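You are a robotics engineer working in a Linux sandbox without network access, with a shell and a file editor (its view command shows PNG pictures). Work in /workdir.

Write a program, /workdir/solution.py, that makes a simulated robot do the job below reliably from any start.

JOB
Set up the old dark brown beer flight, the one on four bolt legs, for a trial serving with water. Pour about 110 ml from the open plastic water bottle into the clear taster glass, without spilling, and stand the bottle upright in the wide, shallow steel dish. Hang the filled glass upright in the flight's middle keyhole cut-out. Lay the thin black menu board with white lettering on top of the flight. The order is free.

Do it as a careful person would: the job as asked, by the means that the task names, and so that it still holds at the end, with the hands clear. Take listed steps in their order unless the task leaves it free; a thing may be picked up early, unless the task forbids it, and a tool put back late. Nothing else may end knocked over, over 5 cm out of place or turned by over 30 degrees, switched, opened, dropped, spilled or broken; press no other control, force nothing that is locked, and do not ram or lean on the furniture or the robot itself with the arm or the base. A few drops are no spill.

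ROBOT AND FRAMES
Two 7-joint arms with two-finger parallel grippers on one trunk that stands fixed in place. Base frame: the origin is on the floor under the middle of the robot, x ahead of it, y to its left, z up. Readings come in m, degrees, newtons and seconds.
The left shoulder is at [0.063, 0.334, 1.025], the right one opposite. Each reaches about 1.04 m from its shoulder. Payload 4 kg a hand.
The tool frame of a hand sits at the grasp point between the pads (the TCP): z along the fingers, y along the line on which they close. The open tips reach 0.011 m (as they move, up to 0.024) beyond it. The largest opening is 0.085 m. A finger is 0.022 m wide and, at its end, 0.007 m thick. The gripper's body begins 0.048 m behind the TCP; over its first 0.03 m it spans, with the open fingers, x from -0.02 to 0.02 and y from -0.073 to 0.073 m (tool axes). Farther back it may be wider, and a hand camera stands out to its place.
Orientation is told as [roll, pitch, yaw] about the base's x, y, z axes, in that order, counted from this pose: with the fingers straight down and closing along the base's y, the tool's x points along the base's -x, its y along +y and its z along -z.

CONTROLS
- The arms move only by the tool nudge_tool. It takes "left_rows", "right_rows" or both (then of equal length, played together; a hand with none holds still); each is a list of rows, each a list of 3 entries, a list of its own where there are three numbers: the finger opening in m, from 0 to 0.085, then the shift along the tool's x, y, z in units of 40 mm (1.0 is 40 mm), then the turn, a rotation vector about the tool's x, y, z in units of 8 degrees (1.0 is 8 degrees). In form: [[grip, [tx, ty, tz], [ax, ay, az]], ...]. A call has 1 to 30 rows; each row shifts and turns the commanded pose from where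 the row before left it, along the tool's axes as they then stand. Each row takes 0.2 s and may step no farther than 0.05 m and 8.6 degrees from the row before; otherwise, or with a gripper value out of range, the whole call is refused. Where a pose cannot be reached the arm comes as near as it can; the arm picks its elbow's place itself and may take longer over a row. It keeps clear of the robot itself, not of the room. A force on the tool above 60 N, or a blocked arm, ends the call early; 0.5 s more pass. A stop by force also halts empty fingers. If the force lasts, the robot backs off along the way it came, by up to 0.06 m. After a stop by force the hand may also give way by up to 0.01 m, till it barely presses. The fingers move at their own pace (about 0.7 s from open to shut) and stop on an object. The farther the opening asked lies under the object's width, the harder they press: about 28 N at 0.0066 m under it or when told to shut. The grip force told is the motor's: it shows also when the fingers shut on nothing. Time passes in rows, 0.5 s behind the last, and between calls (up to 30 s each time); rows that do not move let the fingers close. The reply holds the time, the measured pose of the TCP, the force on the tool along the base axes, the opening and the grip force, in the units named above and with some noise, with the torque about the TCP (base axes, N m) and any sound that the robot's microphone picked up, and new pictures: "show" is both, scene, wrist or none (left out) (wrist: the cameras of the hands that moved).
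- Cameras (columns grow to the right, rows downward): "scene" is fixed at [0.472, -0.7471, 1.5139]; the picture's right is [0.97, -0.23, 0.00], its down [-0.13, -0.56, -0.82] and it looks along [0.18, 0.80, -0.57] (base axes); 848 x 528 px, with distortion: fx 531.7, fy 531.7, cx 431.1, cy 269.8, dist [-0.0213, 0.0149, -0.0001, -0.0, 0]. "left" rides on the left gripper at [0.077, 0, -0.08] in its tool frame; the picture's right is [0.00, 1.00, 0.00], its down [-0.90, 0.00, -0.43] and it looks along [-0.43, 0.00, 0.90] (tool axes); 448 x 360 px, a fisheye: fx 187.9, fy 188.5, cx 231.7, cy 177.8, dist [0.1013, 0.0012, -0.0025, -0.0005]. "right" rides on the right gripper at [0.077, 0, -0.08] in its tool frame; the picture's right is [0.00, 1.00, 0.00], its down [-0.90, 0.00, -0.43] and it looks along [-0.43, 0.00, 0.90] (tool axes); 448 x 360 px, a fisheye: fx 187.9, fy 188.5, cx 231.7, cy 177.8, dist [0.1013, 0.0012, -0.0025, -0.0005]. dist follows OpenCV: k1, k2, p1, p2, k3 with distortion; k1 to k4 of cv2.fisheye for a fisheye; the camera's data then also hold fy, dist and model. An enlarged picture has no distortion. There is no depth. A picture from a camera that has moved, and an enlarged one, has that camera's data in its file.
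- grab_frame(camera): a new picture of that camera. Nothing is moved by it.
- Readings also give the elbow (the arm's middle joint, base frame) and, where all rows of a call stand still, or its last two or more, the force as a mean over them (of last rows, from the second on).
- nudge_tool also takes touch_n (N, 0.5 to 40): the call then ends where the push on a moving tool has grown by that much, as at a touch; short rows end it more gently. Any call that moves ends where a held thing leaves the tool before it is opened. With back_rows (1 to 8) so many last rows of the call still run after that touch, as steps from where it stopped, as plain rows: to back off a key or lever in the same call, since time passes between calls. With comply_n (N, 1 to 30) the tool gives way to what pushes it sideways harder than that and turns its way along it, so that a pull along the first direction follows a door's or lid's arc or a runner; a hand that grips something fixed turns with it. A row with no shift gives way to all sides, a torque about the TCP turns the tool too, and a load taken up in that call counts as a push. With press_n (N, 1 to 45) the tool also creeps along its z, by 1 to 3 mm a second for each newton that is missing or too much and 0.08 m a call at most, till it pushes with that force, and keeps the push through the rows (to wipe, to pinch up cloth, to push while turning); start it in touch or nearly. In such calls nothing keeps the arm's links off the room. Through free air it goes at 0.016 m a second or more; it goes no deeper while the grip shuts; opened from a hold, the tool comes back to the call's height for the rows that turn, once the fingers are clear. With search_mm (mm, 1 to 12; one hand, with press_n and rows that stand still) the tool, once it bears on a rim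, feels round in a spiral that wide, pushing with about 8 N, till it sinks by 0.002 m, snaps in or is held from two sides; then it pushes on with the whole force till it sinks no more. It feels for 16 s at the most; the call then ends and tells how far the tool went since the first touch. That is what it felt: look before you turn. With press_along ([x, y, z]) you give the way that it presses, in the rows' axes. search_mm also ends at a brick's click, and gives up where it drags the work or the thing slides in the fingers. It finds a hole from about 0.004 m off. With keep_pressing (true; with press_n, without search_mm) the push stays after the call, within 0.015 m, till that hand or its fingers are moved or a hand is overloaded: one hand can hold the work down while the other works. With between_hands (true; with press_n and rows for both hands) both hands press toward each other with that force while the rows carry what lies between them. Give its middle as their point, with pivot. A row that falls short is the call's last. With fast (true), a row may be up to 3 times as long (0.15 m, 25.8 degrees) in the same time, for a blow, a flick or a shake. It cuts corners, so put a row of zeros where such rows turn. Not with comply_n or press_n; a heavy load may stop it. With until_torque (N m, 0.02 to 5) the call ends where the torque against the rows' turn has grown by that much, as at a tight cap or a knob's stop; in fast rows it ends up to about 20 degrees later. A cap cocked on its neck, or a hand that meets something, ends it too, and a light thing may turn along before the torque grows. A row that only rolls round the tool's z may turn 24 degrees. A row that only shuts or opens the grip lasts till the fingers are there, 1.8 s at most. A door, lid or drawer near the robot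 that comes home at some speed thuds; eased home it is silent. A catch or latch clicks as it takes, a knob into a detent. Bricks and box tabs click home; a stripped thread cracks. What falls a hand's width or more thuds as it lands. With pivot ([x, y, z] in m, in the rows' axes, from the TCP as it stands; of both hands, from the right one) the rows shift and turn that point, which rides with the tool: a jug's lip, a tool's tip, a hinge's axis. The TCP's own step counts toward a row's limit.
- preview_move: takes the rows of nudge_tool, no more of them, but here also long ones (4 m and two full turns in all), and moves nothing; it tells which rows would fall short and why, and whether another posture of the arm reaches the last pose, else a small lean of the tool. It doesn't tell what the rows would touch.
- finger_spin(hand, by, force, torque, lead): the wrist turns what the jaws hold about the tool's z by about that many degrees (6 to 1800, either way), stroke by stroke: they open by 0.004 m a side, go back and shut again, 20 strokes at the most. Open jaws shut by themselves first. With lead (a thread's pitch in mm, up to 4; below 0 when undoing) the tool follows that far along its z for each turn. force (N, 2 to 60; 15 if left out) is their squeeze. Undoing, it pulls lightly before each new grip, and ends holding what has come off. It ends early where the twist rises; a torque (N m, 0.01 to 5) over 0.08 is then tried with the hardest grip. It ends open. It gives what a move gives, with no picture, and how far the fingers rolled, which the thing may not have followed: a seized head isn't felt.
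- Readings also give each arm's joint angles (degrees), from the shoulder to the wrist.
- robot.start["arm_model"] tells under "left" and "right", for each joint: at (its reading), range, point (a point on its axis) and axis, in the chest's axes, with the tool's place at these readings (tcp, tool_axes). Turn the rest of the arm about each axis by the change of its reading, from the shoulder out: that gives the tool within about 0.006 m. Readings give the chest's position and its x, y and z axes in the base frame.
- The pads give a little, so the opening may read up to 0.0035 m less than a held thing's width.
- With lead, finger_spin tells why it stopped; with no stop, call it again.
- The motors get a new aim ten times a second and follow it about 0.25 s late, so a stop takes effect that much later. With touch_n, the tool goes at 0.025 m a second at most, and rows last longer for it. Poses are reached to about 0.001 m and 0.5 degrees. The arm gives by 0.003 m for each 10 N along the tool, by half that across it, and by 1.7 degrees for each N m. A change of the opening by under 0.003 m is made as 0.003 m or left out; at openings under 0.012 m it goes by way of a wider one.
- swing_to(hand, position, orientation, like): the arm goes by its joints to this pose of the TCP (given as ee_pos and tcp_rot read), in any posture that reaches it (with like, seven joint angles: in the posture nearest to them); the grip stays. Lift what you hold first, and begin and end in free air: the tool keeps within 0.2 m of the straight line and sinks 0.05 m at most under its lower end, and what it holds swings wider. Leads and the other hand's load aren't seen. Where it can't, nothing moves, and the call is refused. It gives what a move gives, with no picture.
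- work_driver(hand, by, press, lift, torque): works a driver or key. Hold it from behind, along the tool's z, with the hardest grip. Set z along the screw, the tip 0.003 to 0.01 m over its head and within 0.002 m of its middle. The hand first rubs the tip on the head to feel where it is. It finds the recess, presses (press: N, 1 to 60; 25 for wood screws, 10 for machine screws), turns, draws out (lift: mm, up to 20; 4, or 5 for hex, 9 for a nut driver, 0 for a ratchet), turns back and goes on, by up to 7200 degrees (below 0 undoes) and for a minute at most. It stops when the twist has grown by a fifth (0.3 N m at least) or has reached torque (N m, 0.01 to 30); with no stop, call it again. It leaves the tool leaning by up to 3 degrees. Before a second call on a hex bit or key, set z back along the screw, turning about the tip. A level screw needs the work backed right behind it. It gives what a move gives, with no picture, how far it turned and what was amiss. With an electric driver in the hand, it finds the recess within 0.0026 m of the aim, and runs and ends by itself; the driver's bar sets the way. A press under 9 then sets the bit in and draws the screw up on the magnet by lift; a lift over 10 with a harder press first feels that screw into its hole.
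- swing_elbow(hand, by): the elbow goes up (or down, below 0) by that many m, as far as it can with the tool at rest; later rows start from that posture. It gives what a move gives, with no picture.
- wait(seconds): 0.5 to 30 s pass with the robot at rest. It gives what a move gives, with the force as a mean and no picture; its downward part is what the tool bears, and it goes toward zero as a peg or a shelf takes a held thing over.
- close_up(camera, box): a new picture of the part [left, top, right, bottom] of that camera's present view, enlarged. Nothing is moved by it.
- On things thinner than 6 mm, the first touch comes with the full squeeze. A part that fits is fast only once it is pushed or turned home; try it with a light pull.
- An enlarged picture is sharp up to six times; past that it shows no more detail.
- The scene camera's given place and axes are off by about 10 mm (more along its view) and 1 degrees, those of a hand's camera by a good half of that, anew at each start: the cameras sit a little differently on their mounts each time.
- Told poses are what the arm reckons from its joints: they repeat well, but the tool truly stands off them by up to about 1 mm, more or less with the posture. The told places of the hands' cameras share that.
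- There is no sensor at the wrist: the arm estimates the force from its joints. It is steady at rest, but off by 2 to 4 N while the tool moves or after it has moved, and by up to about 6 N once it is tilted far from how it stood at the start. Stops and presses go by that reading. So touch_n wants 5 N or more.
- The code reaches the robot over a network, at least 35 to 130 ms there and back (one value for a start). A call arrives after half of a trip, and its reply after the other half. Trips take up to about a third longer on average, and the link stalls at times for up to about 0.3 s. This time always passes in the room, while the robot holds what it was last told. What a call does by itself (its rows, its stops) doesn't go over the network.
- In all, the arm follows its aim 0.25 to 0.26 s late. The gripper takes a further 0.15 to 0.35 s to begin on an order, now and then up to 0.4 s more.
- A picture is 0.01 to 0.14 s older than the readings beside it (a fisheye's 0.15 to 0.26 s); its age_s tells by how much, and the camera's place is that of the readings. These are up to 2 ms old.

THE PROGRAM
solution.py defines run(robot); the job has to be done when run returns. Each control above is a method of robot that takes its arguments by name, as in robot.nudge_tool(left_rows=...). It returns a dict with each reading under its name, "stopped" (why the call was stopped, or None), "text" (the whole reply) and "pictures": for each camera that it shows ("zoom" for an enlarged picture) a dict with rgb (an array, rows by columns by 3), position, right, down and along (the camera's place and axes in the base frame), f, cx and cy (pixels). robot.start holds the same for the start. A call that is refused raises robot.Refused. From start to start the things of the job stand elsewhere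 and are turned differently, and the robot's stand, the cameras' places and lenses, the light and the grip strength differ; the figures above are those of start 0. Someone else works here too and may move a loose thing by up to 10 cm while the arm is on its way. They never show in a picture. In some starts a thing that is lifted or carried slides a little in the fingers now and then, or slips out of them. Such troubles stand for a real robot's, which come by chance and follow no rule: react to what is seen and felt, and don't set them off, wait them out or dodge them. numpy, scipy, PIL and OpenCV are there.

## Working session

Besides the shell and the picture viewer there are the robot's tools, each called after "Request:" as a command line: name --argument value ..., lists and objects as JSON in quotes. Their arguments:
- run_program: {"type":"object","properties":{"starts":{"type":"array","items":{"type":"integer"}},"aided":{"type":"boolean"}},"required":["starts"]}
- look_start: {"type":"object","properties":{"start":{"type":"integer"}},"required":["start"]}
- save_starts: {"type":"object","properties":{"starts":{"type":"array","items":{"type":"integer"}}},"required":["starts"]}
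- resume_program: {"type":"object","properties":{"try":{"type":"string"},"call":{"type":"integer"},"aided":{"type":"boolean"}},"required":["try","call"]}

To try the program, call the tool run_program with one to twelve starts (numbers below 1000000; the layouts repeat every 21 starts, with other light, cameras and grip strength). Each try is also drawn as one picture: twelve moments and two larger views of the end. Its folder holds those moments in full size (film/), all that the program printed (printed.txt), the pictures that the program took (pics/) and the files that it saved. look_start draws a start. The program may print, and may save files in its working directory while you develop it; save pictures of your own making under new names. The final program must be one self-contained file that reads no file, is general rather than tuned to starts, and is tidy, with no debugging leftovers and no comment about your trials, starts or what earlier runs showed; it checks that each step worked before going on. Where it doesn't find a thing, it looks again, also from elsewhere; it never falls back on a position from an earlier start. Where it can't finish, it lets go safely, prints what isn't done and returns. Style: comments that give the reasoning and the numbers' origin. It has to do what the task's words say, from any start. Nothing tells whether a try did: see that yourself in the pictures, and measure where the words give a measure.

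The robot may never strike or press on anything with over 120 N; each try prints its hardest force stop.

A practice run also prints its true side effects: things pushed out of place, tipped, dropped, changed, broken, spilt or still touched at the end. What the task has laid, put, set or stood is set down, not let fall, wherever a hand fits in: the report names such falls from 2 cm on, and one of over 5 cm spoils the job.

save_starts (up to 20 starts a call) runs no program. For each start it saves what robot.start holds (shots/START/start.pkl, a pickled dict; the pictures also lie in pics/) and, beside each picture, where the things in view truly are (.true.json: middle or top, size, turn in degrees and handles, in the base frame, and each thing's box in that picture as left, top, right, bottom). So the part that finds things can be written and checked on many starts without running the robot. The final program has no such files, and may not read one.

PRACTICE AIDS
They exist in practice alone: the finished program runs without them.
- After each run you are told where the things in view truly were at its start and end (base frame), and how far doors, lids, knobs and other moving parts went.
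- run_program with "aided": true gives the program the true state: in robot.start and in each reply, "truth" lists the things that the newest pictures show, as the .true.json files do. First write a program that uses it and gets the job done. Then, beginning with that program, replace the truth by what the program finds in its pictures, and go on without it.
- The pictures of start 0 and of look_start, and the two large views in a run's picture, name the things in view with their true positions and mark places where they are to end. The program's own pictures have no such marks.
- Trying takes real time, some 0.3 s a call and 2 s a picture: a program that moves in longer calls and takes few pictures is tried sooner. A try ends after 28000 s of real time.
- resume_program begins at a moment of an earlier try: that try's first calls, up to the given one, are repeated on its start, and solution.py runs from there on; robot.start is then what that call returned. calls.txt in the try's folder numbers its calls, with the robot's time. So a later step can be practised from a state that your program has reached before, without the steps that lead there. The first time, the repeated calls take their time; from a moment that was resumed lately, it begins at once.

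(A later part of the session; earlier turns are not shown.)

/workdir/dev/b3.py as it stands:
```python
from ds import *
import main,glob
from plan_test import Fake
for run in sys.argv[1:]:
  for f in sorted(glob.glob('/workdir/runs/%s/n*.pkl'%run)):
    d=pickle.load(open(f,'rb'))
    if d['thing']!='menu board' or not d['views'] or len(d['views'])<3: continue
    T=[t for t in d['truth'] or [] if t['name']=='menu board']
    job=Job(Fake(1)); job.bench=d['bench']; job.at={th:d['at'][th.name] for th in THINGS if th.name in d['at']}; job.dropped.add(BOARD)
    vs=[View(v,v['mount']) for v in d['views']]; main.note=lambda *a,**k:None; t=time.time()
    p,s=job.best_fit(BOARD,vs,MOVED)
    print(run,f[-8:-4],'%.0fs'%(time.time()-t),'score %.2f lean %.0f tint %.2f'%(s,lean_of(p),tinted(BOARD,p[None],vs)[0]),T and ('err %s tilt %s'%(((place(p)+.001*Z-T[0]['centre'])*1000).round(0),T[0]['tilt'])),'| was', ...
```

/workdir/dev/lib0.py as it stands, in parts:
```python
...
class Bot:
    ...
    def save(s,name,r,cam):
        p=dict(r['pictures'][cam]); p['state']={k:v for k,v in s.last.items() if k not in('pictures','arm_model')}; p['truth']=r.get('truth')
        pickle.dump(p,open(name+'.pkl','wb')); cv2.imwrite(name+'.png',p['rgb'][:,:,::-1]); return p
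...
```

```bash
cd /workdir; sed -n 264,560p src/p4_job.py
```

```text
            if len(near) >= 3:
                pose, score = self.best_fit(thing, near, MOVED)
                if score > LEAST_MATCH[thing]:
                    self.record(thing, pose)
                    return
        self.at[thing] = self.best_fit(thing, wide)[0]  # only a guess, around which the next search begins
        raise Trouble(f"the {thing.name} does not show from any side")

    def look_again(self, thing, arm):
        """Takes a close look at a thing and gives its fit. If it is no longer where it was, the step starts over."""
        before = self.at[thing]
        view = arm.look(arm.box_around(thing, before, 0.025))
        pose, score = self.best_fit(thing, [view], 0.025)
        if isinstance(thing, Round) and not is_toppled(pose):
            pose, score = settle(thing, pose, view)
        standing = raised(pose, place(before)[2] - place(pose)[2])
        distance, angle = gap(before, standing)
        note('again %s %.2f moved %.1f lift %.1f' % (thing.name, score, distance * 1e3, (place(pose) - place(before))[2] * 1e3))
        if score < LEAST_MATCH[thing] or distance > 0.01 or angle > 6:
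            self.lost.add(thing)
            raise Trouble(f"the {thing.name} is no longer where it was")
        self.record(thing, standing)
        return pose

    # ---- taking and putting

    def withdraw(self, arm):
        """Takes a hand up to where it can swing: back along its fingers, then up and, if need be, in or aside."""
        if place(arm.aim)[2] > self.bench + HOVER - 0.005:
            return
        backs = (0, 0.04, 0.08, 0.12) if arm.thing is None else (0,)
        back, inward, aside = combinations(backs, (0, 0.07, 0.14), (0, 0.15, 0.3))
        away = backed(arm.aim, back)
        up = frame(np.outer(arm.sign * aside, Y)) @ self.hovering(arm, away, inward)
        for blocks in (self.blocks(arm), self.room()):  # at a pinch, the robot keeps its arms apart by itself
            cost = arm.rate_route([(up, arm.body(), blocks)], 10 * (back + inward + 2 * aside), away)[0]
            if np.isfinite(cost.min()):
                break
            note('withdraw blocked')
        else:  # with something close all round, the way the hand came is the safest
            cost = 200 * (inward + aside - back)
        best = self.choose(cost, "withdraw the hand")
        note('withdraw back %.2f inward %.2f aside %.2f' % (back[best], inward[best], aside[best]))
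        arm.go(away[best], up[best])

    def park(self, arm):
        """Puts an empty hand out of the other one's way, with a step aside first if the swing needs it."""
        position, azimuth, pitch = PARKED
        goal = aimed(np.multiply(position, (1, arm.sign, 1)), azimuth, pitch)
        if arm.thing is not None or gap(arm.aim, goal)[0] < 0.01:
            return
        self.withdraw(arm)
        shifts = combinations((0, -0.1, 0.1), arm.sign * np.array([0, 0.1, 0.2]), (0, 0.08)).T
        asides, blocks = frame(shifts) @ arm.aim, self.blocks(arm)
        cost, ((_, postures),) = arm.rate_route([(asides, arm.body(), blocks)], 10 * np.linalg.norm(shifts, axis=1))
        joints, swing = arm.rate_swing(np.broadcast_to(goal, asides.shape), blocks, postures[-1])
        best = self.choose(cost + swing, "park the hand")
        if best:
            arm.go(asides[best])
        arm.swing(goal, joints[best])

    def approach(self, arm, thing, grips, cost, stops, opening, goal):
        """Brings the hand to the best of the grips (tool poses in the thing's frame), and gives that one.

        On its way in, the hand stops at the given distances to look again. From the grip
        there has to be a clear way on to where the thing has the goal's pose.
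        """
        if self.other(arm).thing is not None:  # that hand will be needed for its camera
            self.put_aside(self.other(arm))
        self.park(self.other(arm))
        self.withdraw(arm)
        inward = np.repeat((0, 0.14), len(grips))
        grips, cost = np.r_[grips, grips], np.r_[cost, cost + 3]
        tools, hand = self.at[thing] @ grips, hand_spheres(opening)
        near = backed(tools, stops[0])
        hover = self.hovering(arm, near, inward)
        everything, others = self.blocks(arm), self.blocks(arm, without=(thing,))
        joints, swing = arm.rate_swing(hover, everything)
        legs = [(near, hand, everything), (backed(tools, 0.005), hand, others), (goal @ grips, hand, others)]
        best = self.choose(arm.rate_route(legs, cost + swing, hover, joints)[0], f"reach the {thing.name}")
        note('grip az %.0f pitch %.0f joints %s' % (azimuth_of(tools[best][:3, 2]), lean_of(tools[best]) - 90, joints[best].round()))
        arm.swing(hover[best], joints[best])
        arm.opening = opening
        for back in stops:
            arm.go(backed(self.at[thing] @ grips[best], back))
            self.look_again(thing, arm)
        arm.go(self.at[thing] @ grips[best], pace=(0.015, 4))
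        return grips[best]

    def take(self, arm, thing, grips, cost, stops, opening):
        """Picks a thing up by the best of the grips."""
        grip = self.approach(arm, thing, grips, cost, stops, opening, raised(self.at[thing], 0.1))
        width = 2 * float(BOARD.half[0] if thing is BOARD else thing.radius(place(grip)[2]))
        arm.set_opening(width - 0.015)  # from 0.0066 m under the width on, the grip is the hardest
        note('width %.4f force %.1f' % (arm.width, self.readings[arm.side + '_grasp_force']))
        if abs(arm.width - width) > 0.006:
            arm.set_opening(opening)
            self.lost.add(thing)
            raise Trouble(f"the fingers did not close on the {thing.name}")
        arm.thing, arm.grip, arm.slipped = thing, grip, False
        arm.go(raised(arm.aim, 0.03), pace=(0.008, 4))
        self.check_grip(arm)

    def check_grip(self, arm, watcher=None):
        """Makes sure that the thing is still held; with both cameras, also measures how it has slid."""
        thing, pose = arm.thing, arm.pose @ inverse(arm.grip)
        if not arm.holding:
            raise Trouble(f"the {thing.name} has slipped out of the fingers")
        if watcher is None or thing is BOARD:  # the board has 5 mm of pad under it, so it holds or it drops
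            return
        views = [hand.look(hand.box_around(thing, pose, 0.012)) for hand in (arm, watcher)]
        seen = (held_bottle if thing is BOTTLE else held_glass)(arm.pose, pose, views)
        note('in hand %s %s width %.4f' % (thing.name, 'NOT SEEN' if seen is None else 'shift %s turn %.1f' % ((place(inverse(inverse(seen) @ arm.pose) @ arm.grip) * 1000).round(1), gap(pose, seen)[1]), arm.width), thing=thing, pose=seen, views=views, tool=arm.pose, grip=arm.grip)
        if seen is not None:
            ends = np.outer((0, thing.height), Z)
            slide = np.linalg.norm(place(inverse(seen) @ arm.pose) - place(arm.grip))
            if np.linalg.norm(apply(seen, ends) - apply(pose, ends), axis=1).max() > 0.002:  # the fit's own error
                arm.grip = inverse(seen) @ arm.pose
            if slide > 0.008:  # the hand's way has to be planned anew
                raise Trouble(f"the {thing.name} has slid by {slide:.3f} m in the fingers")

    def post_watcher(self, arm, cost, tracks, busy, spots, spot_cost, target, points):
        """Picks one of the arm's routes, and sends the free hand to watch a target from the best spot.

        The spot has to be clear of the whole route, and see the target's points while the
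        arm is on the legs that busy names. Gives the route's number.
        """
        watcher = self.other(arm)
        self.withdraw(watcher)
        hover, blocks = self.hovering(watcher, spots), self.blocks(watcher)
        joints, swing = watcher.rate_swing(hover, blocks)
        self.choose(swing, f"watch the {target.name}")
        descent = [(spots, watcher.body(), blocks)]
        spot_cost, ((_, postures),) = watcher.rate_route(descent, spot_cost + swing, hover, joints)
        watchers = np.concatenate([carried(spots, watcher.body()), watcher.link_spheres(postures[-1])], 1)
        lines = self.sight_lines(spots, target, points)
        hidden = clearance(lines[:, :, :8], self.room(without=(target,))).min(2) < 0
        totals = np.full((len(cost), len(spots)), np.inf)
        for route in np.argsort(cost)[:min(10, np.isfinite(cost).sum())]:
            swept = [arm.blocks(ways[::-2, route], postures[::-2, route]) for ways, postures in tracks]
            working = [arm.blocks(ways[-1:, route], postures[-1:, route]) for ways, postures in tracks[busy]]
            covered = hidden | (clearance(lines, np.concatenate(working)).min(2) < 0)
            room = clearance(watchers, np.concatenate(swept)) - 0.01
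            totals[route] = cost[route] + spot_cost + crowding(room) + 12 * covered.mean(1)
        route, spot = np.unravel_index(self.choose(totals.ravel(), f"watch the {target.name}"), totals.shape)
        note('route cost %.1f; watch az %.0f pitch %.0f at %s cost %.1f' % (cost[route], azimuth_of(spots[spot][:3, 2]), lean_of(spots[spot]) - 90, place(spots[spot]).round(2), spot_cost[spot]))
        watcher.swing(hover[spot], joints[spot])
        watcher.go(spots[spot])
        self.look_again(target, watcher)
        return route

    def carry(self, arm, spots, cost, over, leave):
        """Brings the held thing to a height over the best of the spots (poses of the thing).

        Gives that spot's number, and the tracks from there down and away again.
        """
        self.park(self.other(arm))
        spot, level, swerve = combinations(range(len(spots)), (0.07, 0.145, 0.25), (0, -0.12, 0.12))
        spot = spot.astype(int)
        goals, heights = spots[spot] @ arm.grip, place(spots[spot])[:, 2] - self.bench
        height = place(arm.aim @ inverse(arm.grip))[2] - self.bench
        start = raised(arm.aim, np.maximum(level - height, 0))
        end = raised(goals, np.maximum(level - heights, over))
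        middle = blend(start, end, [0.5])[0]
        middle[:, :3, 3] += circle(swerve, 0, azimuth_of(place(end) - place(start)) + 90)
        body, blocks = arm.body(), self.blocks(arm)
        # The thing may begin inside the dish or a keyhole, so on the way up only the hand is checked.
        legs = [(start, hand_spheres(arm.width), blocks)]
        legs += [(way, body, blocks) for way in (middle, end, raised(goals, over))]
        legs += [(raised(way, 0.008), hand_spheres(LET_GO[arm.thing]), blocks) for way in (goals, backed(goals, leave))]
        cost, tracks = arm.rate_route(legs, cost[spot] + 12 * level + 15 * abs(swerve))
        best = self.choose(cost, f"put the {arm.thing.name} down")
        note('put spot %d level %.2f swerve %.2f az %.0f lean %.0f' % (spot[best], level[best], swerve[best], azimuth_of(goals[best][:3, 2]), lean_of(spots[spot[best]])))
        arm.go(start[best], *([middle[best]] if swerve[best] else []), end[best], raised(goals[best], over))
        return spot[best], [(ways[:, [best]], postures[:, [best]]) for ways, postures in tracks[3:]]

    def lower(self, arm, spot, sink, leave):
        """Lowers the thing till it touches or has gone sink past the spot, opens, and backs away."""
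        goal, height = spot @ arm.grip, 0.016
        arm.go(raised(goal, height), pace=(0.008, 3))
        for _ in range(2):  # the force reading drifts by 4 N, so an early touch has to come twice
            # At 1.5 mm a row the stop, which acts 0.25 s late, lets the push grow by 6 N more at most.
            heights = np.linspace(height, -sink, 2 + int((height + sink) / 0.0015))[1:]
            arm.follow(raised(goal, heights), touch_n=7)
            height = place(arm.aim)[2] - place(goal)[2]
            note('down: aim %.4f real %.4f force %s' % (height, place(arm.pose)[2] - place(goal)[2], self.readings[arm.side + '_contact_force']))
            if height < 0.005:
                break
        self.check_grip(arm)
        self.release(arm)
        arm.go(backed(arm.aim, leave), pace=(0.015, 4))

    def release(self, arm):
        """Opens the hand, and takes what it held to stand right under it till a look tells better."""
        thing, pose = arm.thing, arm.pose @ inverse(arm.grip)
        x, y, z = place(pose)
        rests = frame([(x, y, level) for level in self.levels(thing)]) @ turn(Z, azimuth_of(pose[:3, 0]))
        under = [rest for rest in rests[1:] if place(rest)[2] < z + 0.01 and self.plausible(thing, rest)]
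        self.at[thing] = under[-1] if under else rests[0]
        if thing is GLASS and is_toppled(pose):
            self.at[thing] = frame((x, y, self.bench)) @ turn(Z, azimuth_of(pose[:3, 2])) @ TOPPLED_GLASS.rest
        arm.thing = arm.grip = None
        arm.set_opening(LET_GO[thing])

    def put(self, arm, support, spots, cost, over, sink, leave):
        """Sets the held thing down at the best of the spots (its poses in the support's frame).

        The holding hand's camera is half blind, so the other hand looks at the support and
        the thing before it goes down.
        """
        thing, watcher = arm.thing, self.other(arm)
        best, tracks = self.carry(arm, self.at[support] @ spots, cost, over, leave)
        edge = circle(1, 0, np.arange(0, 360, 45)) * [*support.half, 0] + support.height * Z
        self.post_watcher(arm, np.zeros(1), tracks, slice(1), *self.lookouts(support), support, edge)
        self.check_grip(arm, watcher)
        spot = self.at[support] @ spots[best]
        arm.go(*raised(spot @ arm.grip, [over, 0.016]), pace=(0.008, 3))
        self.check_grip(arm, watcher)
        self.lower(arm, spot, sink, leave)
        self.look_again(thing, arm)
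        self.park(watcher)

    def put_aside(self, arm):
        """Sets the held thing down where it was taken, or on the bench near there."""
        taken = self.at[arm.thing]
        rests, cost = turn(Z, [azimuth_of(taken[:3, 0])]), np.zeros(1)
        if is_toppled(taken):  # upright if the grip allows that; else crosswise in the open, for a better grip
            rests = np.r_[turn(Z, np.arange(-180, 180, 30)), turn(Z, [-90, 90]) @ TOPPLED_GLASS.rest]
            cost = np.r_[np.zeros(12), 20, 20]
        x, y, rest = combinations((0, -0.08, 0.08, -0.16), (0, 0.08, -0.08), range(len(rests)))
        spots = frame(np.c_[x, y, 0 * x] + [*place(taken)[:2], self.bench]) @ rests[rest.astype(int)]
        spare = clearance(carried(spots, skin(arm.thing)), self.room()[1:]).min(1)  # from all but the bench
        cost = cost[rest.astype(int)] + 30 * np.hypot(x, y) + 150 * np.maximum(0.06 - spare, 0)
        cost[(spare < 0.008) | (place(spots)[:, 0] < BENCH_FRONT + 0.06)] = np.inf
        spots, cost = np.r_[spots, taken[None]], np.r_[cost, 40 if is_toppled(taken) else -1]
        best, _ = self.carry(arm, spots, cost, over=0.03, leave=0.06)
        self.lower(arm, spots[best], sink=0.005, leave=0.06)

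    # ---- the menu board

    def board_covers_keyhole(self):
        x, y, z = place(inverse(self.at[BOARD]) @ self.at[FLIGHT] @ frame((FLIGHT.keyhole_x, 0, FLIGHT.height)))
        beside = np.linalg.norm(np.maximum(np.abs([x, y]) - BOARD.half, 0))
        return abs(z) < 0.02 and beside < FLIGHT.keyhole_radius + 0.003

    def board_is_laid(self):
        """It lies level on the flight and leaves the middle keyhole free."""
        x, y, z = apply(inverse(self.at[FLIGHT]) @ self.at[BOARD], BOARD.rim[:, 0]).T
        on_top = abs(z - FLIGHT.height).max() < 0.008 and abs(x).max() < 0.09 and abs(y).max() < 0.15
        return on_top and not self.board_covers_keyhole()

    def pinches(self, board):
        """Grips on the long edges of a board that lies at this pose, and their costs."""
        # The hand leans along the board, which keeps its camera over it and its wrist low.
        side, lean, offset = combinations((1, -1), (12, 25), (0, 0.03, -0.03))
        # The tips are sent 5 mm past the board on its offcut. Where it lies flat, they are sent
        # 8 mm, so that their corners bear on the ground with about 20 N and catch its 2 mm edges.
        depth = 0.005 if self.is_on_offcut(board) else 0.008
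        reach = fingertip(2 * BOARD.half[0]) * np.cos(np.radians(lean)) + 0.011 * np.sin(np.radians(lean))
        grips = aimed(np.c_[0 * side, side * offset, reach - depth], -90 * side, 90 - lean)
        return grips, (25 - lean) / 5 + (0.03 - offset) / 0.03

    def free_place(self, board):
        """Where to slide a fallen board, so that it lies flat with room for a pinch."""
        x, y, twist = combinations(np.linspace(-0.09, 0.09, 19), np.linspace(-0.12, 0.12, 7), range(-45, 46, 15))
        goals = frame(np.c_[x, y, 0 * x] + [*place(board)[:2], self.bench])
        goals = goals @ turn(Z, azimuth_of(board[:3, 1]) - 90 + twist)
        others = self.room(without=(BOARD,))[1:]  # all but the bench
        hands = [carried(goals @ grip, hand_spheres(PINCH_OPENING)) for grip in self.pinches(goals[0])[0]]
        cost = np.min([crowding(clearance(hand, others)) for hand in hands], 0) + 30 * np.hypot(x, y) + abs(twist) / 10
        # It has to stay on the bench, and its lower half must not cross the offcut.
        lower = np.r_[np.clip(-10 * board[2, :2], -1, 1) * BOARD.half / 2, 0, 0.005]
        way = carried(blend(board, goals, np.linspace(0.3, 1, 8)), lower[None])
        moving = np.concatenate([carried(goals, skin(BOARD) + [0, 0, 0, 0.006]), *way], 1)
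        on_bench = (place(goals)[:, 0] > BENCH_FRONT + 0.04) & (place(goals)[:, 1] < WORKPLACE[1][1] - 0.1)
        cost[(clearance(moving, others).min(1) < 0) | ~on_bench] = np.inf
        return goals[self.choose(cost, "slide the menu board")]

    def drag(self, spots, goal):
        """Presses two fingertips on the best of the spots, and moves them as from the board's pose to the goal.

        The spots are poses in the board's frame, with z out of the surface and y from tip to tip.
        """
        arm, board, opening = self.left, self.at[BOARD], 0.06
        spot, azimuth, pitch = combinations(range(len(spots)), (0, 180), (30, 45, 60, 80))
        spots = spots[spot.astype(int)]
        touches = spots @ aimed((0, 0, 0), azimuth, pitch) @ frame((0.009, 0, -fingertip(opening)))  # by their corners
        cost = abs(pitch - 60) / 15 + 500 * (place(board @ spots)[:, 2] - self.bench)
        touch = self.approach(arm, BOARD, touches, cost, (0.12, 0.05), opening, raised(goal, 0.005))
        shares = np.r_[np.zeros(6), np.linspace(0, 1, 24)]  # the still rows let the push build up
        stopped = arm.follow(blend(arm.aim, goal @ touch, shares), press_n=10, press_along=(-arm.aim[2, :3]).tolist())
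        note('slid: %s at %s force %s' % (stopped, place(arm.pose @ inverse(touch)).round(4), self.readings['left_contact_force']))
        arm.set_opening(PINCH_OPENING)
        arm.follow(backed(arm.aim, [0.01, 0.02, 0.03, 0.04]))
        arm.aim = arm.pose  # the push has moved the commanded pose, which shows again in free air
        self.lost.add(BOARD)
```

```bash
cd /workdir; ls runs/040_start15 runs/040_start15/pics | head -60; cat dev/lb.sh; cat dev/hooks.py | head -80
```

```text
runs/040_start15:
calls.txt
film
film.png
log.txt
n001.pkl
n002.pkl
n003.pkl
n004.pkl
n005.pkl
n006.pkl
n007.pkl
pics
printed.txt
solution.py
start.pkl

runs/040_start15/pics:
141_zoom.json
141_zoom.png
146_left.json
146_left.png
151_zoom.json
151_zoom.png
155_left.json
155_left.png
160_zoom.json
160_zoom.png
164_left.json
164_left.png
168_zoom.json
168_zoom.png
173_left.json
173_left.png
177_zoom.json
177_zoom.png
182_left.json
182_left.png
186_zoom.json
186_zoom.png
191_left.json
191_left.png
195_zoom.json
195_zoom.png
199_left.json
199_left.png
203_zoom.json
203_zoom.png
#!/bin/bash
for d in "$@"; do echo "== $d"; grep -E "HOOK|detect menu board|slid[e ] *(from|offcut)|slid:|Trouble|width" /workdir/runs/$d/log.txt | grep -v "grip check" | sed -E 's/ +/ /g; s/menu board//; s/Trouble while trying to lay/T/; s/ pos \[[^]]*\]//; s/the left arm stopped//' | python3 -c "
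import sys,re
for l in sys.stdin:
    m=re.search(r'err \[(.*)\]',l)
    if m and max(abs(float(v)) for v in m.group(1).split())<2.5: continue
    if 'no clear way to reach' in l: continue
    print(l.rstrip()[:175])"; done
# development only: emulates disturbances by spoiling what the program believes
import numpy as np, main
from main import *
def moved(job):
    rng=np.random.default_rng(int(abs(job.readings['right_joint angles'][0]*1000)))
    def shift(th):
        for _ in range(300):
            p=frame(circle(rng.uniform(.05,.1),0,rng.uniform(0,360)))@job.at[th]
            if th in(BOARD,FLIGHT): p=p@turn(Z,rng.uniform(-15,15))
            if th is FLIGHT:
                if place(p)[0]<place(job.at[th])[0]+.005 and abs(place(p)[1]-place(job.at[th])[1])<.09: break
                continue
            bl=np.array(job.thing_blocks(without=(th,))+job.furniture)
            if clearance(carried(p,skin(th))[None],bl).min()>.02 and place(p)[0]-th.half[0]>.38: break
        main.note('HOOK believe %s at %s, really %s'%(th.name,place(p).round(3),place(job.at[th]).round(3))); job.at[th]=p
    done=set()
    def once(key,th):
        if key not in done: done.add(key); shift(th)
    ot,op,otb=job.take,job.put,job.take_bottle
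    def take(arm,th,*a,**k): once(('t',th),th); return ot(arm,th,*a,**k)
    def put(arm,sup,*a,**k):
        if arm.thing is not BOARD: once(('p',sup),sup)
        return op(arm,sup,*a,**k)
    def tb(): otb(); once('pour',GLASS)
    job.take,job.put,job.take_bottle=take,put,tb
    job.run()
def aside(job):
    done=set(); op=job.put
    mode=int(abs(job.readings['right_joint angles'][0]*1000))%2
    def put(arm,sup,*a,**k):
        th=arm.thing
        if th not in done and (th is BOARD or ALL):
            done.add(th); main.note('HOOK put aside '+th.name)
            if th is BOARD:
                job.at[BOARD]=frame((-.085,0,-OFFCUT))@job.at[BOARD]@turn(Z,TW)
            job.free_hands(); job.lost.add(th); raise Trouble('hook')
        return op(arm,sup,*a,**k)
    job.put=put
    job.run()
def board_only(tw):
    def hook(job):
        global ALL,TW
        ALL,TW=False,tw
        job.pour=job.stand_bottle=job.hang_glass=lambda:None
        aside(job)
    return hook
def drop_glass(job):
    """lets the empty glass go at growing heights while it is lifted, and logs how it lands"""
    heights=[.04,.06,.08,.11,.14]; of=Arm.follow
    def follow(self,poses,**o):
        if self.thing is GLASS and heights:
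            z=place(np.array(poses)@inverse(self.grip))[:,2]-job.bench
            if z.max()>heights[0]:
                h=heights.pop(0); k=int(np.argmax(z>h)); rows=self.rows(poses[:k+3][-30:])
                for r in rows[max(k-3,0):]: r[0]=.072
                self.call('nudge_tool',left_rows=rows); self.slipped=True
                self.call('wait',seconds=3); self.call('grab_frame',camera='scene')
                t=[t for t in job.readings.get('truth') or [] if t['name']=='taster glass']
                main.note('HOOK dropped from %.2f: %s'%(h,t and (t[0]['centre'],t[0]['tilt'])))
                if t and t[0]['tilt']>30 and not GO_ON: raise SystemExit
                return 'hook'
        return of(self,poses,**o)
    Arm.follow=follow
    job.lay_board=job.pour=job.stand_bottle=lambda:None
    try: job.run()
    except SystemExit:
        job.left.thing=None; job.at[GLASS]=frame((*place(job.at[GLASS])[:2],job.bench)); job.retries=0
        try: job.find(GLASS)
        except Trouble as e: main.note('HOOK %s'%e)
GO_ON=False
def pinch_trials(job):
    """how long does a tip pinch hold a board that lies flat on the bench?"""
    arm=job.left; w=.05
    job.survey()
    class Stop(Exception): pass
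    def put(*a,**k): raise Stop
    job.put=put
    try: job.lay_board()
    except Stop: pass
    job.at[BOARD]=frame((-.088,0,-OFFCUT))@job.at[BOARD]
```

```bash
cd /workdir; python3 -c "
from PIL import Image
import glob
fs=sorted(glob.glob('runs/040_start15/pics/*_left.png'))[:6]
ims=[Image.open(f).resize((672,540)) for f in fs]
W=Image.new('RGB',(672*3,540*2))
for i,im in enumerate(ims): W.paste(im,(672*(i%3),540*(i//3)))
W.save('/tmp/m.png')
"; cat runs/040_start15/log.txt | cut -c1-220 | head -40
```

```text
c9 262.4 [1] detect menu board at 0.860: 2.06 / 1.56 pos [0.5136 0.2829 0.8595] err [ 0.6 -0.1 -0.5] tilt 0
c9 262.4 HOOK spot 0.000 pitch 80 N 10 want -0.015 got [-0.0005 -0.0003  0.    ] end [0.5032 0.2834 0.8595] force [2.9, -0.8, 8.0]
c17 275.1 [2] detect menu board at 0.860: 2.14 / 1.52 pos [0.5128 0.2831 0.8595] err [ 0.8  0.1 -0.5] tilt 0
c17 275.1 HOOK spot -0.015 pitch 80 N 10 want -0.015 got [-0.0008  0.0002  0.    ] end [0.5016 0.2826 0.8591] force [1.7, -0.5, 9.8]
c25 288.1 [3] detect menu board at 0.860: 1.87 / 1.36 pos [0.5134 0.2827 0.8595] err [ 0.4 -0.3 -0.5] tilt 0
c25 288.1 HOOK spot 0.000 pitch 60 N 10 want 0.012 got [ 0.0006 -0.0004  0.    ] end [0.5231 0.2826 0.8601] force [-5.0, 0.1, 9.9]
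c33 301.6 [4] detect menu board at 0.860: 2.14 / 1.64 pos [0.513  0.2831 0.8595] err [ 1.   0.1 -0.5] tilt 0
c33 301.6 HOOK spot 0.000 pitch 80 N 20 want -0.015 got [-0.0004  0.0004  0.    ] end [0.5064 0.2822 0.8595] force [4.3, -0.9, 19.5]
c41 317.1 [5] detect menu board at 0.860: 1.83 / 1.41 pos [0.512  0.2821 0.8595] err [ 1.   0.1 -0.5] tilt 0
c41 317.1 HOOK spot 0.000 pitch 45 N 10 want -0.015 got [-0.001 -0.001  0.   ] end [0.5005 0.2839 0.861 ] force [-1.9, 1.1, 7.4]
c49 329.8 [6] detect menu board at 0.860: 2.38 / 0.36 pos [0.5108 0.2821 0.8595] err [ 0.8  0.1 -0.5] tilt 0
c49 329.8 HOOK spot 0.000 pitch 60 N 10 want -0.015 got [-0.0011  0.      0.    ] end [0.4979 0.2815 0.8602] force [1.5, -1.1, 8.4]
c52 337.5 STOPPED nudge_tool: stopped in row 14 (left hand): the held thing left the tool; the commanded pose is now the measured one
c57 341.7 [7] detect menu board at 0.860: 1.81 / 1.39 pos [0.5108 0.2821 0.8595] err [ 0.8  0.1 -0.5] tilt 0
c57 341.7 HOOK spot 0.015 pitch 60 N 10 want 0.015 got [0. 0. 0.] end [0.5177 0.2819 0.8635] force [-1.0, -0.3, 1.6]
c57 341.7 end cpu 2
```

View /tmp/m.png

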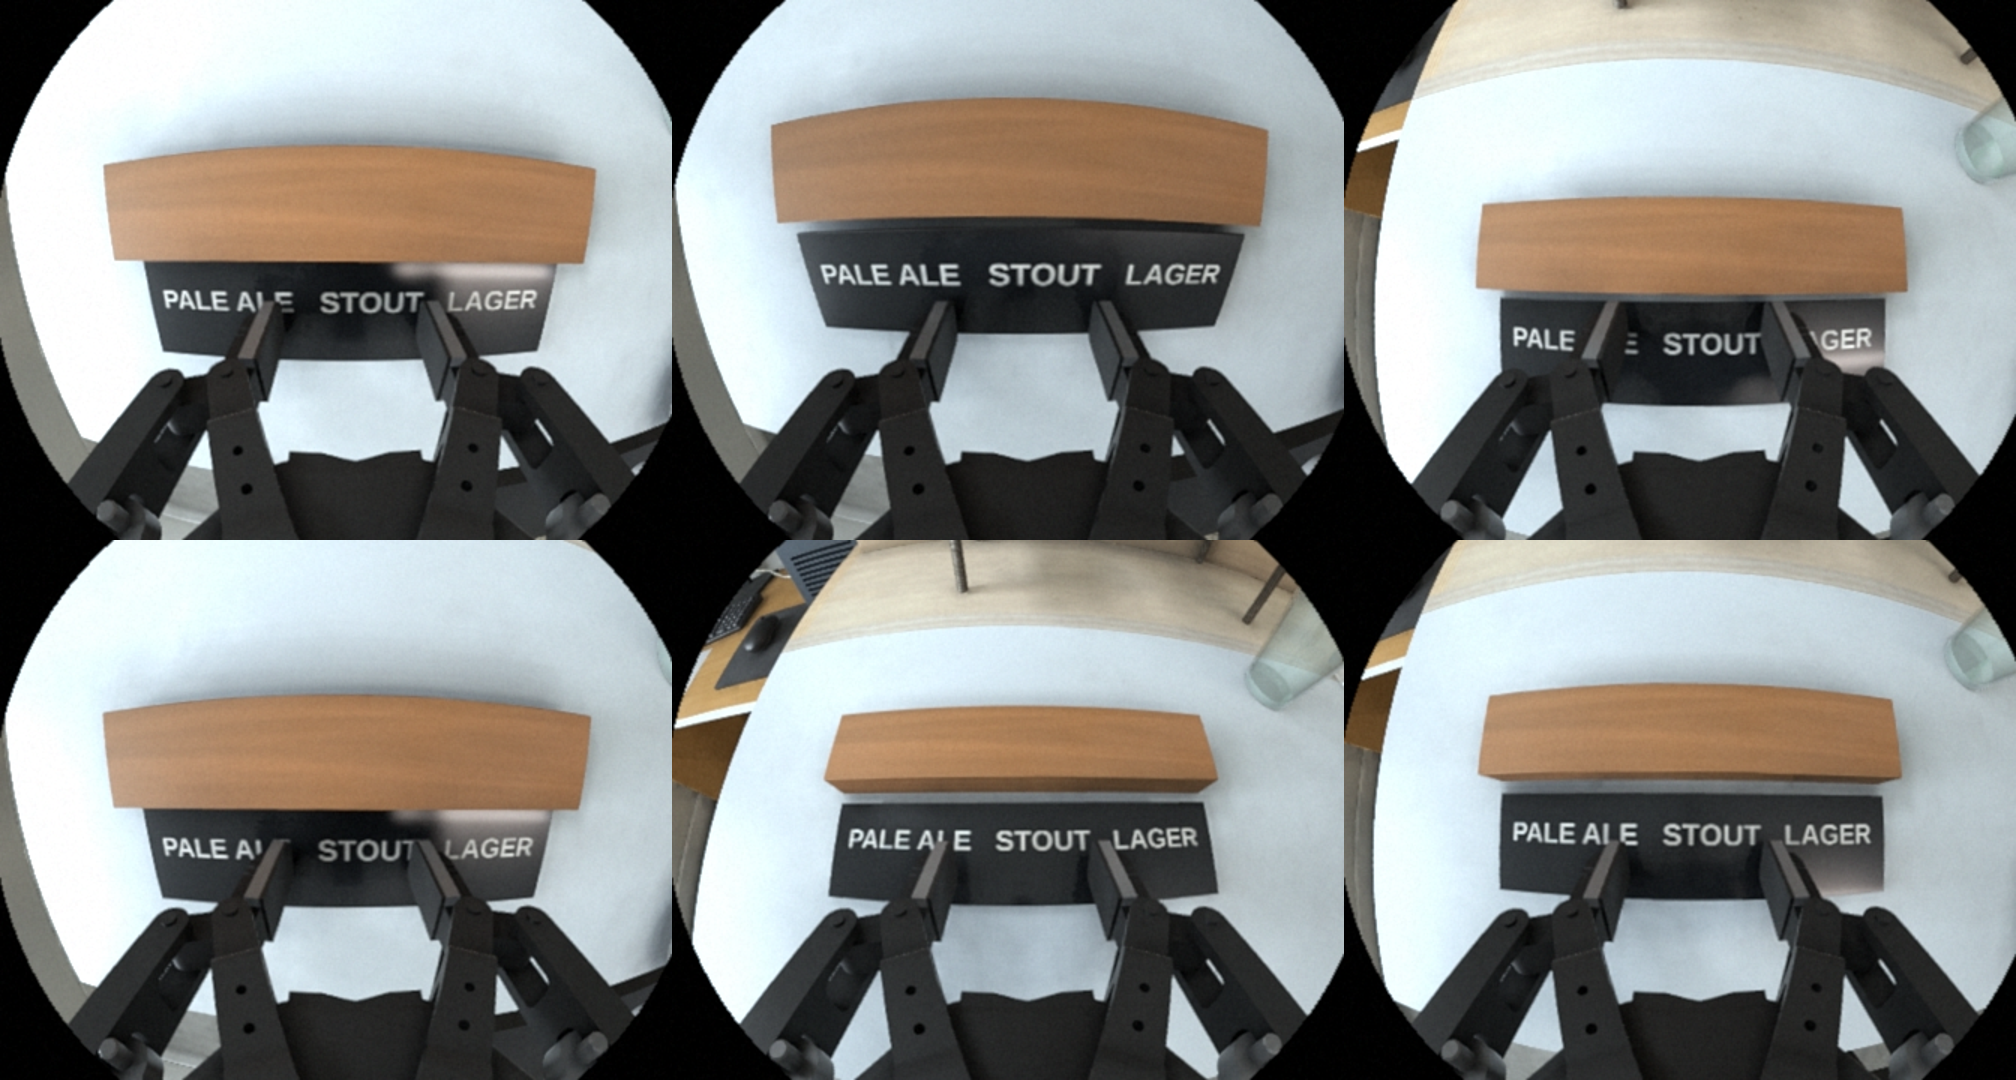

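```bash
cd /workdir; grep -n "offcut" src/*.py dev/hooks.py dev/l8.py dev/l7.py dev/b3.py | cut -c1-200; grep -n "def block" -A12 src/p3_motion.py src/p1_geometry.py; cat dev/ed.py; cat dev/stub.sh; sed -n '/def drop_board/,$p' dev/hooks.py; cat dev/l8.py
```

```text
src/p4_job.py:63:# up on its offcut, or with an end up on the glass or the flight.
src/p4_job.py:101:        self.furniture, self.offcut = [], []
src/p4_job.py:102:        self.offcut_shifts = 0
src/p4_job.py:134:        offcut = [] if BOARD in without and self.is_on_offcut(self.at[BOARD]) else self.offcut
src/p4_job.py:135:        return np.array([bench, MAST] + self.furniture + offcut + self.thing_blocks(without))
src/p4_job.py:156:    def is_on_offcut(self, board):
src/p4_job.py:200:        if thing is BOARD and not self.offcut and self.is_on_offcut(pose):
src/p4_job.py:201:            self.offcut = [block(pose, (0.02, 0.1), -OFFCUT, 0)]
src/p4_job.py:519:        # The tips are sent 5 mm past the board on its offcut. Where it lies flat, they are sent
src/p4_job.py:521:        depth = 0.005 if self.is_on_offcut(board) else 0.008
src/p4_job.py:534:        # It has to stay on the bench, and its lower half must not cross the offcut.
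src/p4_job.py:564:        if abs(board[2, 0]) > 0.25 and self.offcut and self.offcut_shifts < 2:
src/p4_job.py:565:            # It leans on the offcut's edge, and fingertips would just run down that slope. So the
src/p4_job.py:566:            # offcut is drawn 12 mm from under it, twice at most, which leaves it well in its place.
src/p4_job.py:570:            note('slide offcut')
src/p4_job.py:572:            self.offcut[0][:2] += 0.012 * uphill[:2]
src/p4_job.py:573:            self.offcut_shifts += 1
src/p4_job.py:589:                if BOARD in self.dropped and not self.is_on_offcut(self.at[BOARD]):
dev/hooks.py:120:    """lets the board go beside its offcut, again and again; the program has to pick it up each time"""
dev/hooks.py:134:        main.note('HOOK dropped at dx %.3f h %.2f twist %.0f roll %.0f: %s'%(dx,h,tw,roll,[(t[n]['centre'],t[n]['yaw'],t[n]['tilt']) for n in('menu board','cherry offcut') if n in t])
dev/hooks.py:135:        job.offcut_shifts=0; raise Dropped
dev/l8.py:16:                if abs(job.at[BOARD][2,0])>.25 and job.offcut_shifts: job.at[BOARD]=job.off0@frame((dx*.95,dy,-OFFCUT))
src/p3_motion.py:8:def block(pose, half, foot, top, radius=0.0, middle=(0, 0)):
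src/p3_motion.py-9-    x, y, z = apply(pose, np.array([[*middle, 0.0]]))[0]
src/p3_motion.py-10-    return np.array([x, y, np.arctan2(pose[1, 0], pose[0, 0]), *half, radius, z + foot, z + top])
src/p3_motion.py-11-
src/p3_motion.py-12-
src/p3_motion.py:13:def blocks_around(spheres):
src/p3_motion.py-14-    x, y, z, r = np.reshape(spheres, (-1, 4)).T
src/p3_motion.py-15-    return np.c_[x, y, 0 * x, 0 * x, 0 * x, r, z - r, z + r]
src/p3_motion.py-16-
src/p3_motion.py-17-
src/p3_motion.py-18-def carried(pose, spheres):
src/p3_motion.py-19-    points = apply(pose, spheres[:, :3])
src/p3_motion.py-20-    return np.concatenate([points, np.broadcast_to(spheres[:, 3:], points.shape[:-1] + (1,))], -1)
src/p3_motion.py-21-
src/p3_motion.py-22-
src/p3_motion.py-23-def clearance(spheres, blocks):
src/p3_motion.py-24-    """For sets of spheres (n, m, 4): the least distance (n, len(blocks)) to each block."""
src/p3_motion.py-25-    x, y, z, radius = np.moveaxis(spheres.astype(np.float32), -1, 0)[..., None]
--
src/p3_motion.py:169:    def blocks(self, poses=None, joints=None):
src/p3_motion.py-170-        """The room this arm takes up, now or at the given poses."""
src/p3_motion.py-171-        poses, joints = (self.pose[None], self.joints[None]) if poses is None else (poses, joints)
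src/p3_motion.py-172-        spheres = hand_spheres(self.width)
src/p3_motion.py-173-        if self.thing in (BOTTLE, GLASS):
src/p3_motion.py-174-            heights = np.arange(0.02, self.thing.height, 0.04)
src/p3_motion.py-175-            core = np.c_[0 * heights, 0 * heights, heights, self.thing.radius(heights)]
src/p3_motion.py-176-            spheres = np.r_[spheres, carried(inverse(self.grip), core)]
src/p3_motion.py-177-        return blocks_around(np.concatenate([carried(poses, spheres), self.link_spheres(joints)], 1))
src/p3_motion.py-178-
src/p3_motion.py-179-    # ---- choosing between routes
src/p3_motion.py-180-
src/p3_motion.py-181-    def strain(self, joints):
def sub(p,a,b):
    s=open(p).read(); assert s.count(a)==1,(p,a,s.count(a)); open(p,'w').write(s.replace(a,b))
def between(p,a,b,new):
    s=open(p).read(); i=s.index(a); j=s.index(b,i); open(p,'w').write(s[:i]+new+s[j:])
G,V,M,J=['/workdir/src/'+n for n in('p1_geometry.py','p2_vision.py','p3_motion.py','p4_job.py')]
#!/bin/bash
# stub.sh [hook]: development stub with logging
cd /workdir/dev; python3 -c "import ds"
printf "import sys; sys.path.insert(0,'/workdir/dev')\nimport wrap, hooks\ndef run(robot): wrap.run(robot, ${1:-None})\n" > /workdir/solution.py; cat /workdir/solution.py
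def drop_board(job,count=3):
    """lets the board go beside its offcut, again and again; the program has to pick it up each time"""
    rng=np.random.default_rng(int(abs(job.readings['right_joint angles'][0]*1000))+SEED)
    job.attempt('look',job.survey); off=job.at[BOARD].copy(); op=job.put
    class Dropped(Exception): pass
    def put(arm,*a,**k):
        kind=rng.random()
        dx=rng.uniform(.022,.04) if kind<.5 else -rng.uniform(.022,.04) if kind<.75 else rng.uniform(.05,.125)
        h=rng.uniform(.02,.09) if abs(dx)<.05 else .125; tw=rng.normal(0,10); roll=rng.normal(0,10)
        now=arm.aim@inverse(arm.grip); base=off if now[:3,0]@off[:3,0]>0 else off@turn(Z,180)
        goal=frame(off[:3,0]*dx+h*Z)@base@turn(Z,tw)@turn(Y,roll)
        up=lambda p: raised(p,max(place(off)[2]+.125-place(p)[2],0))
        arm.go(up(now)@arm.grip,up(goal)@arm.grip,goal@arm.grip)
        arm.set_opening(.066); arm.slipped=True; arm.call('wait',seconds=1); arm.call('grab_frame',camera='scene')
        t={t['name']:t for t in job.readings.get('truth') or []}
        main.note('HOOK dropped at dx %.3f h %.2f twist %.0f roll %.0f: %s'%(dx,h,tw,roll,[(t[n]['centre'],t[n]['yaw'],t[n]['tilt']) for n in('menu board','cherry offcut') if n in t]))
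        job.offcut_shifts=0; raise Dropped
    job.put=put
    for _ in range(count):
        try: job.attempt('lay',job.recover,job.lay_board); main.note('HOOK ended without a pick'); break
        except Dropped: pass
    else:
        job.put=op; main.note('HOOK final %s'%job.attempt('lay',job.recover,job.lay_board))
    job.get_clear()
SEED=1
# dry run: fallen boards
from plan_test import *
import plan_test
def case(n,dx,dy,z,R):
    def shift(job):
        job.off0=job.at[BOARD].copy()
    out=[]
    orig=Job.lay_board
    def lay(job):
        job.dropped.add(BOARD); job.at[BOARD]=job.off0@frame((dx,dy,z-OFFCUT))@R
        job.find=lambda th: job.lost.discard(th)
        job.hang_glass=job.pour=job.stand_bottle=lambda:None
        for k in range(3):
            try: orig(job); break
            except Blocked:
                if abs(job.at[BOARD][2,0])>.25 and job.offcut_shifts: job.at[BOARD]=job.off0@frame((dx*.95,dy,-OFFCUT))
                if k==2: raise
        raise Trouble('fine')
    Job.lay_board=lay
    try: res,out,t,job=dry(n,shift)
    finally: Job.lay_board=orig
    print(n,(dx,dy,z),res,'%.0fs'%t,' | '.join(o for o in out if o.startswith(('slide','grip','reach'))),flush=True)
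for n in map(int,sys.argv[1:]):
    case(n,.043,0,.01,turn(Y,24)); case(n,-.043,0,.01,turn(Y,-24)); case(n,.05,0,0,np.eye(4)); case(n,.13,0,0,np.eye(4)); case(n,.154,0,0,turn(Z,29))
    case(n,.03,0,.015,turn(Z,25)@turn(X,9)); case(n,-.03,0,.015,turn(Z,25)@turn(X,-9))
```

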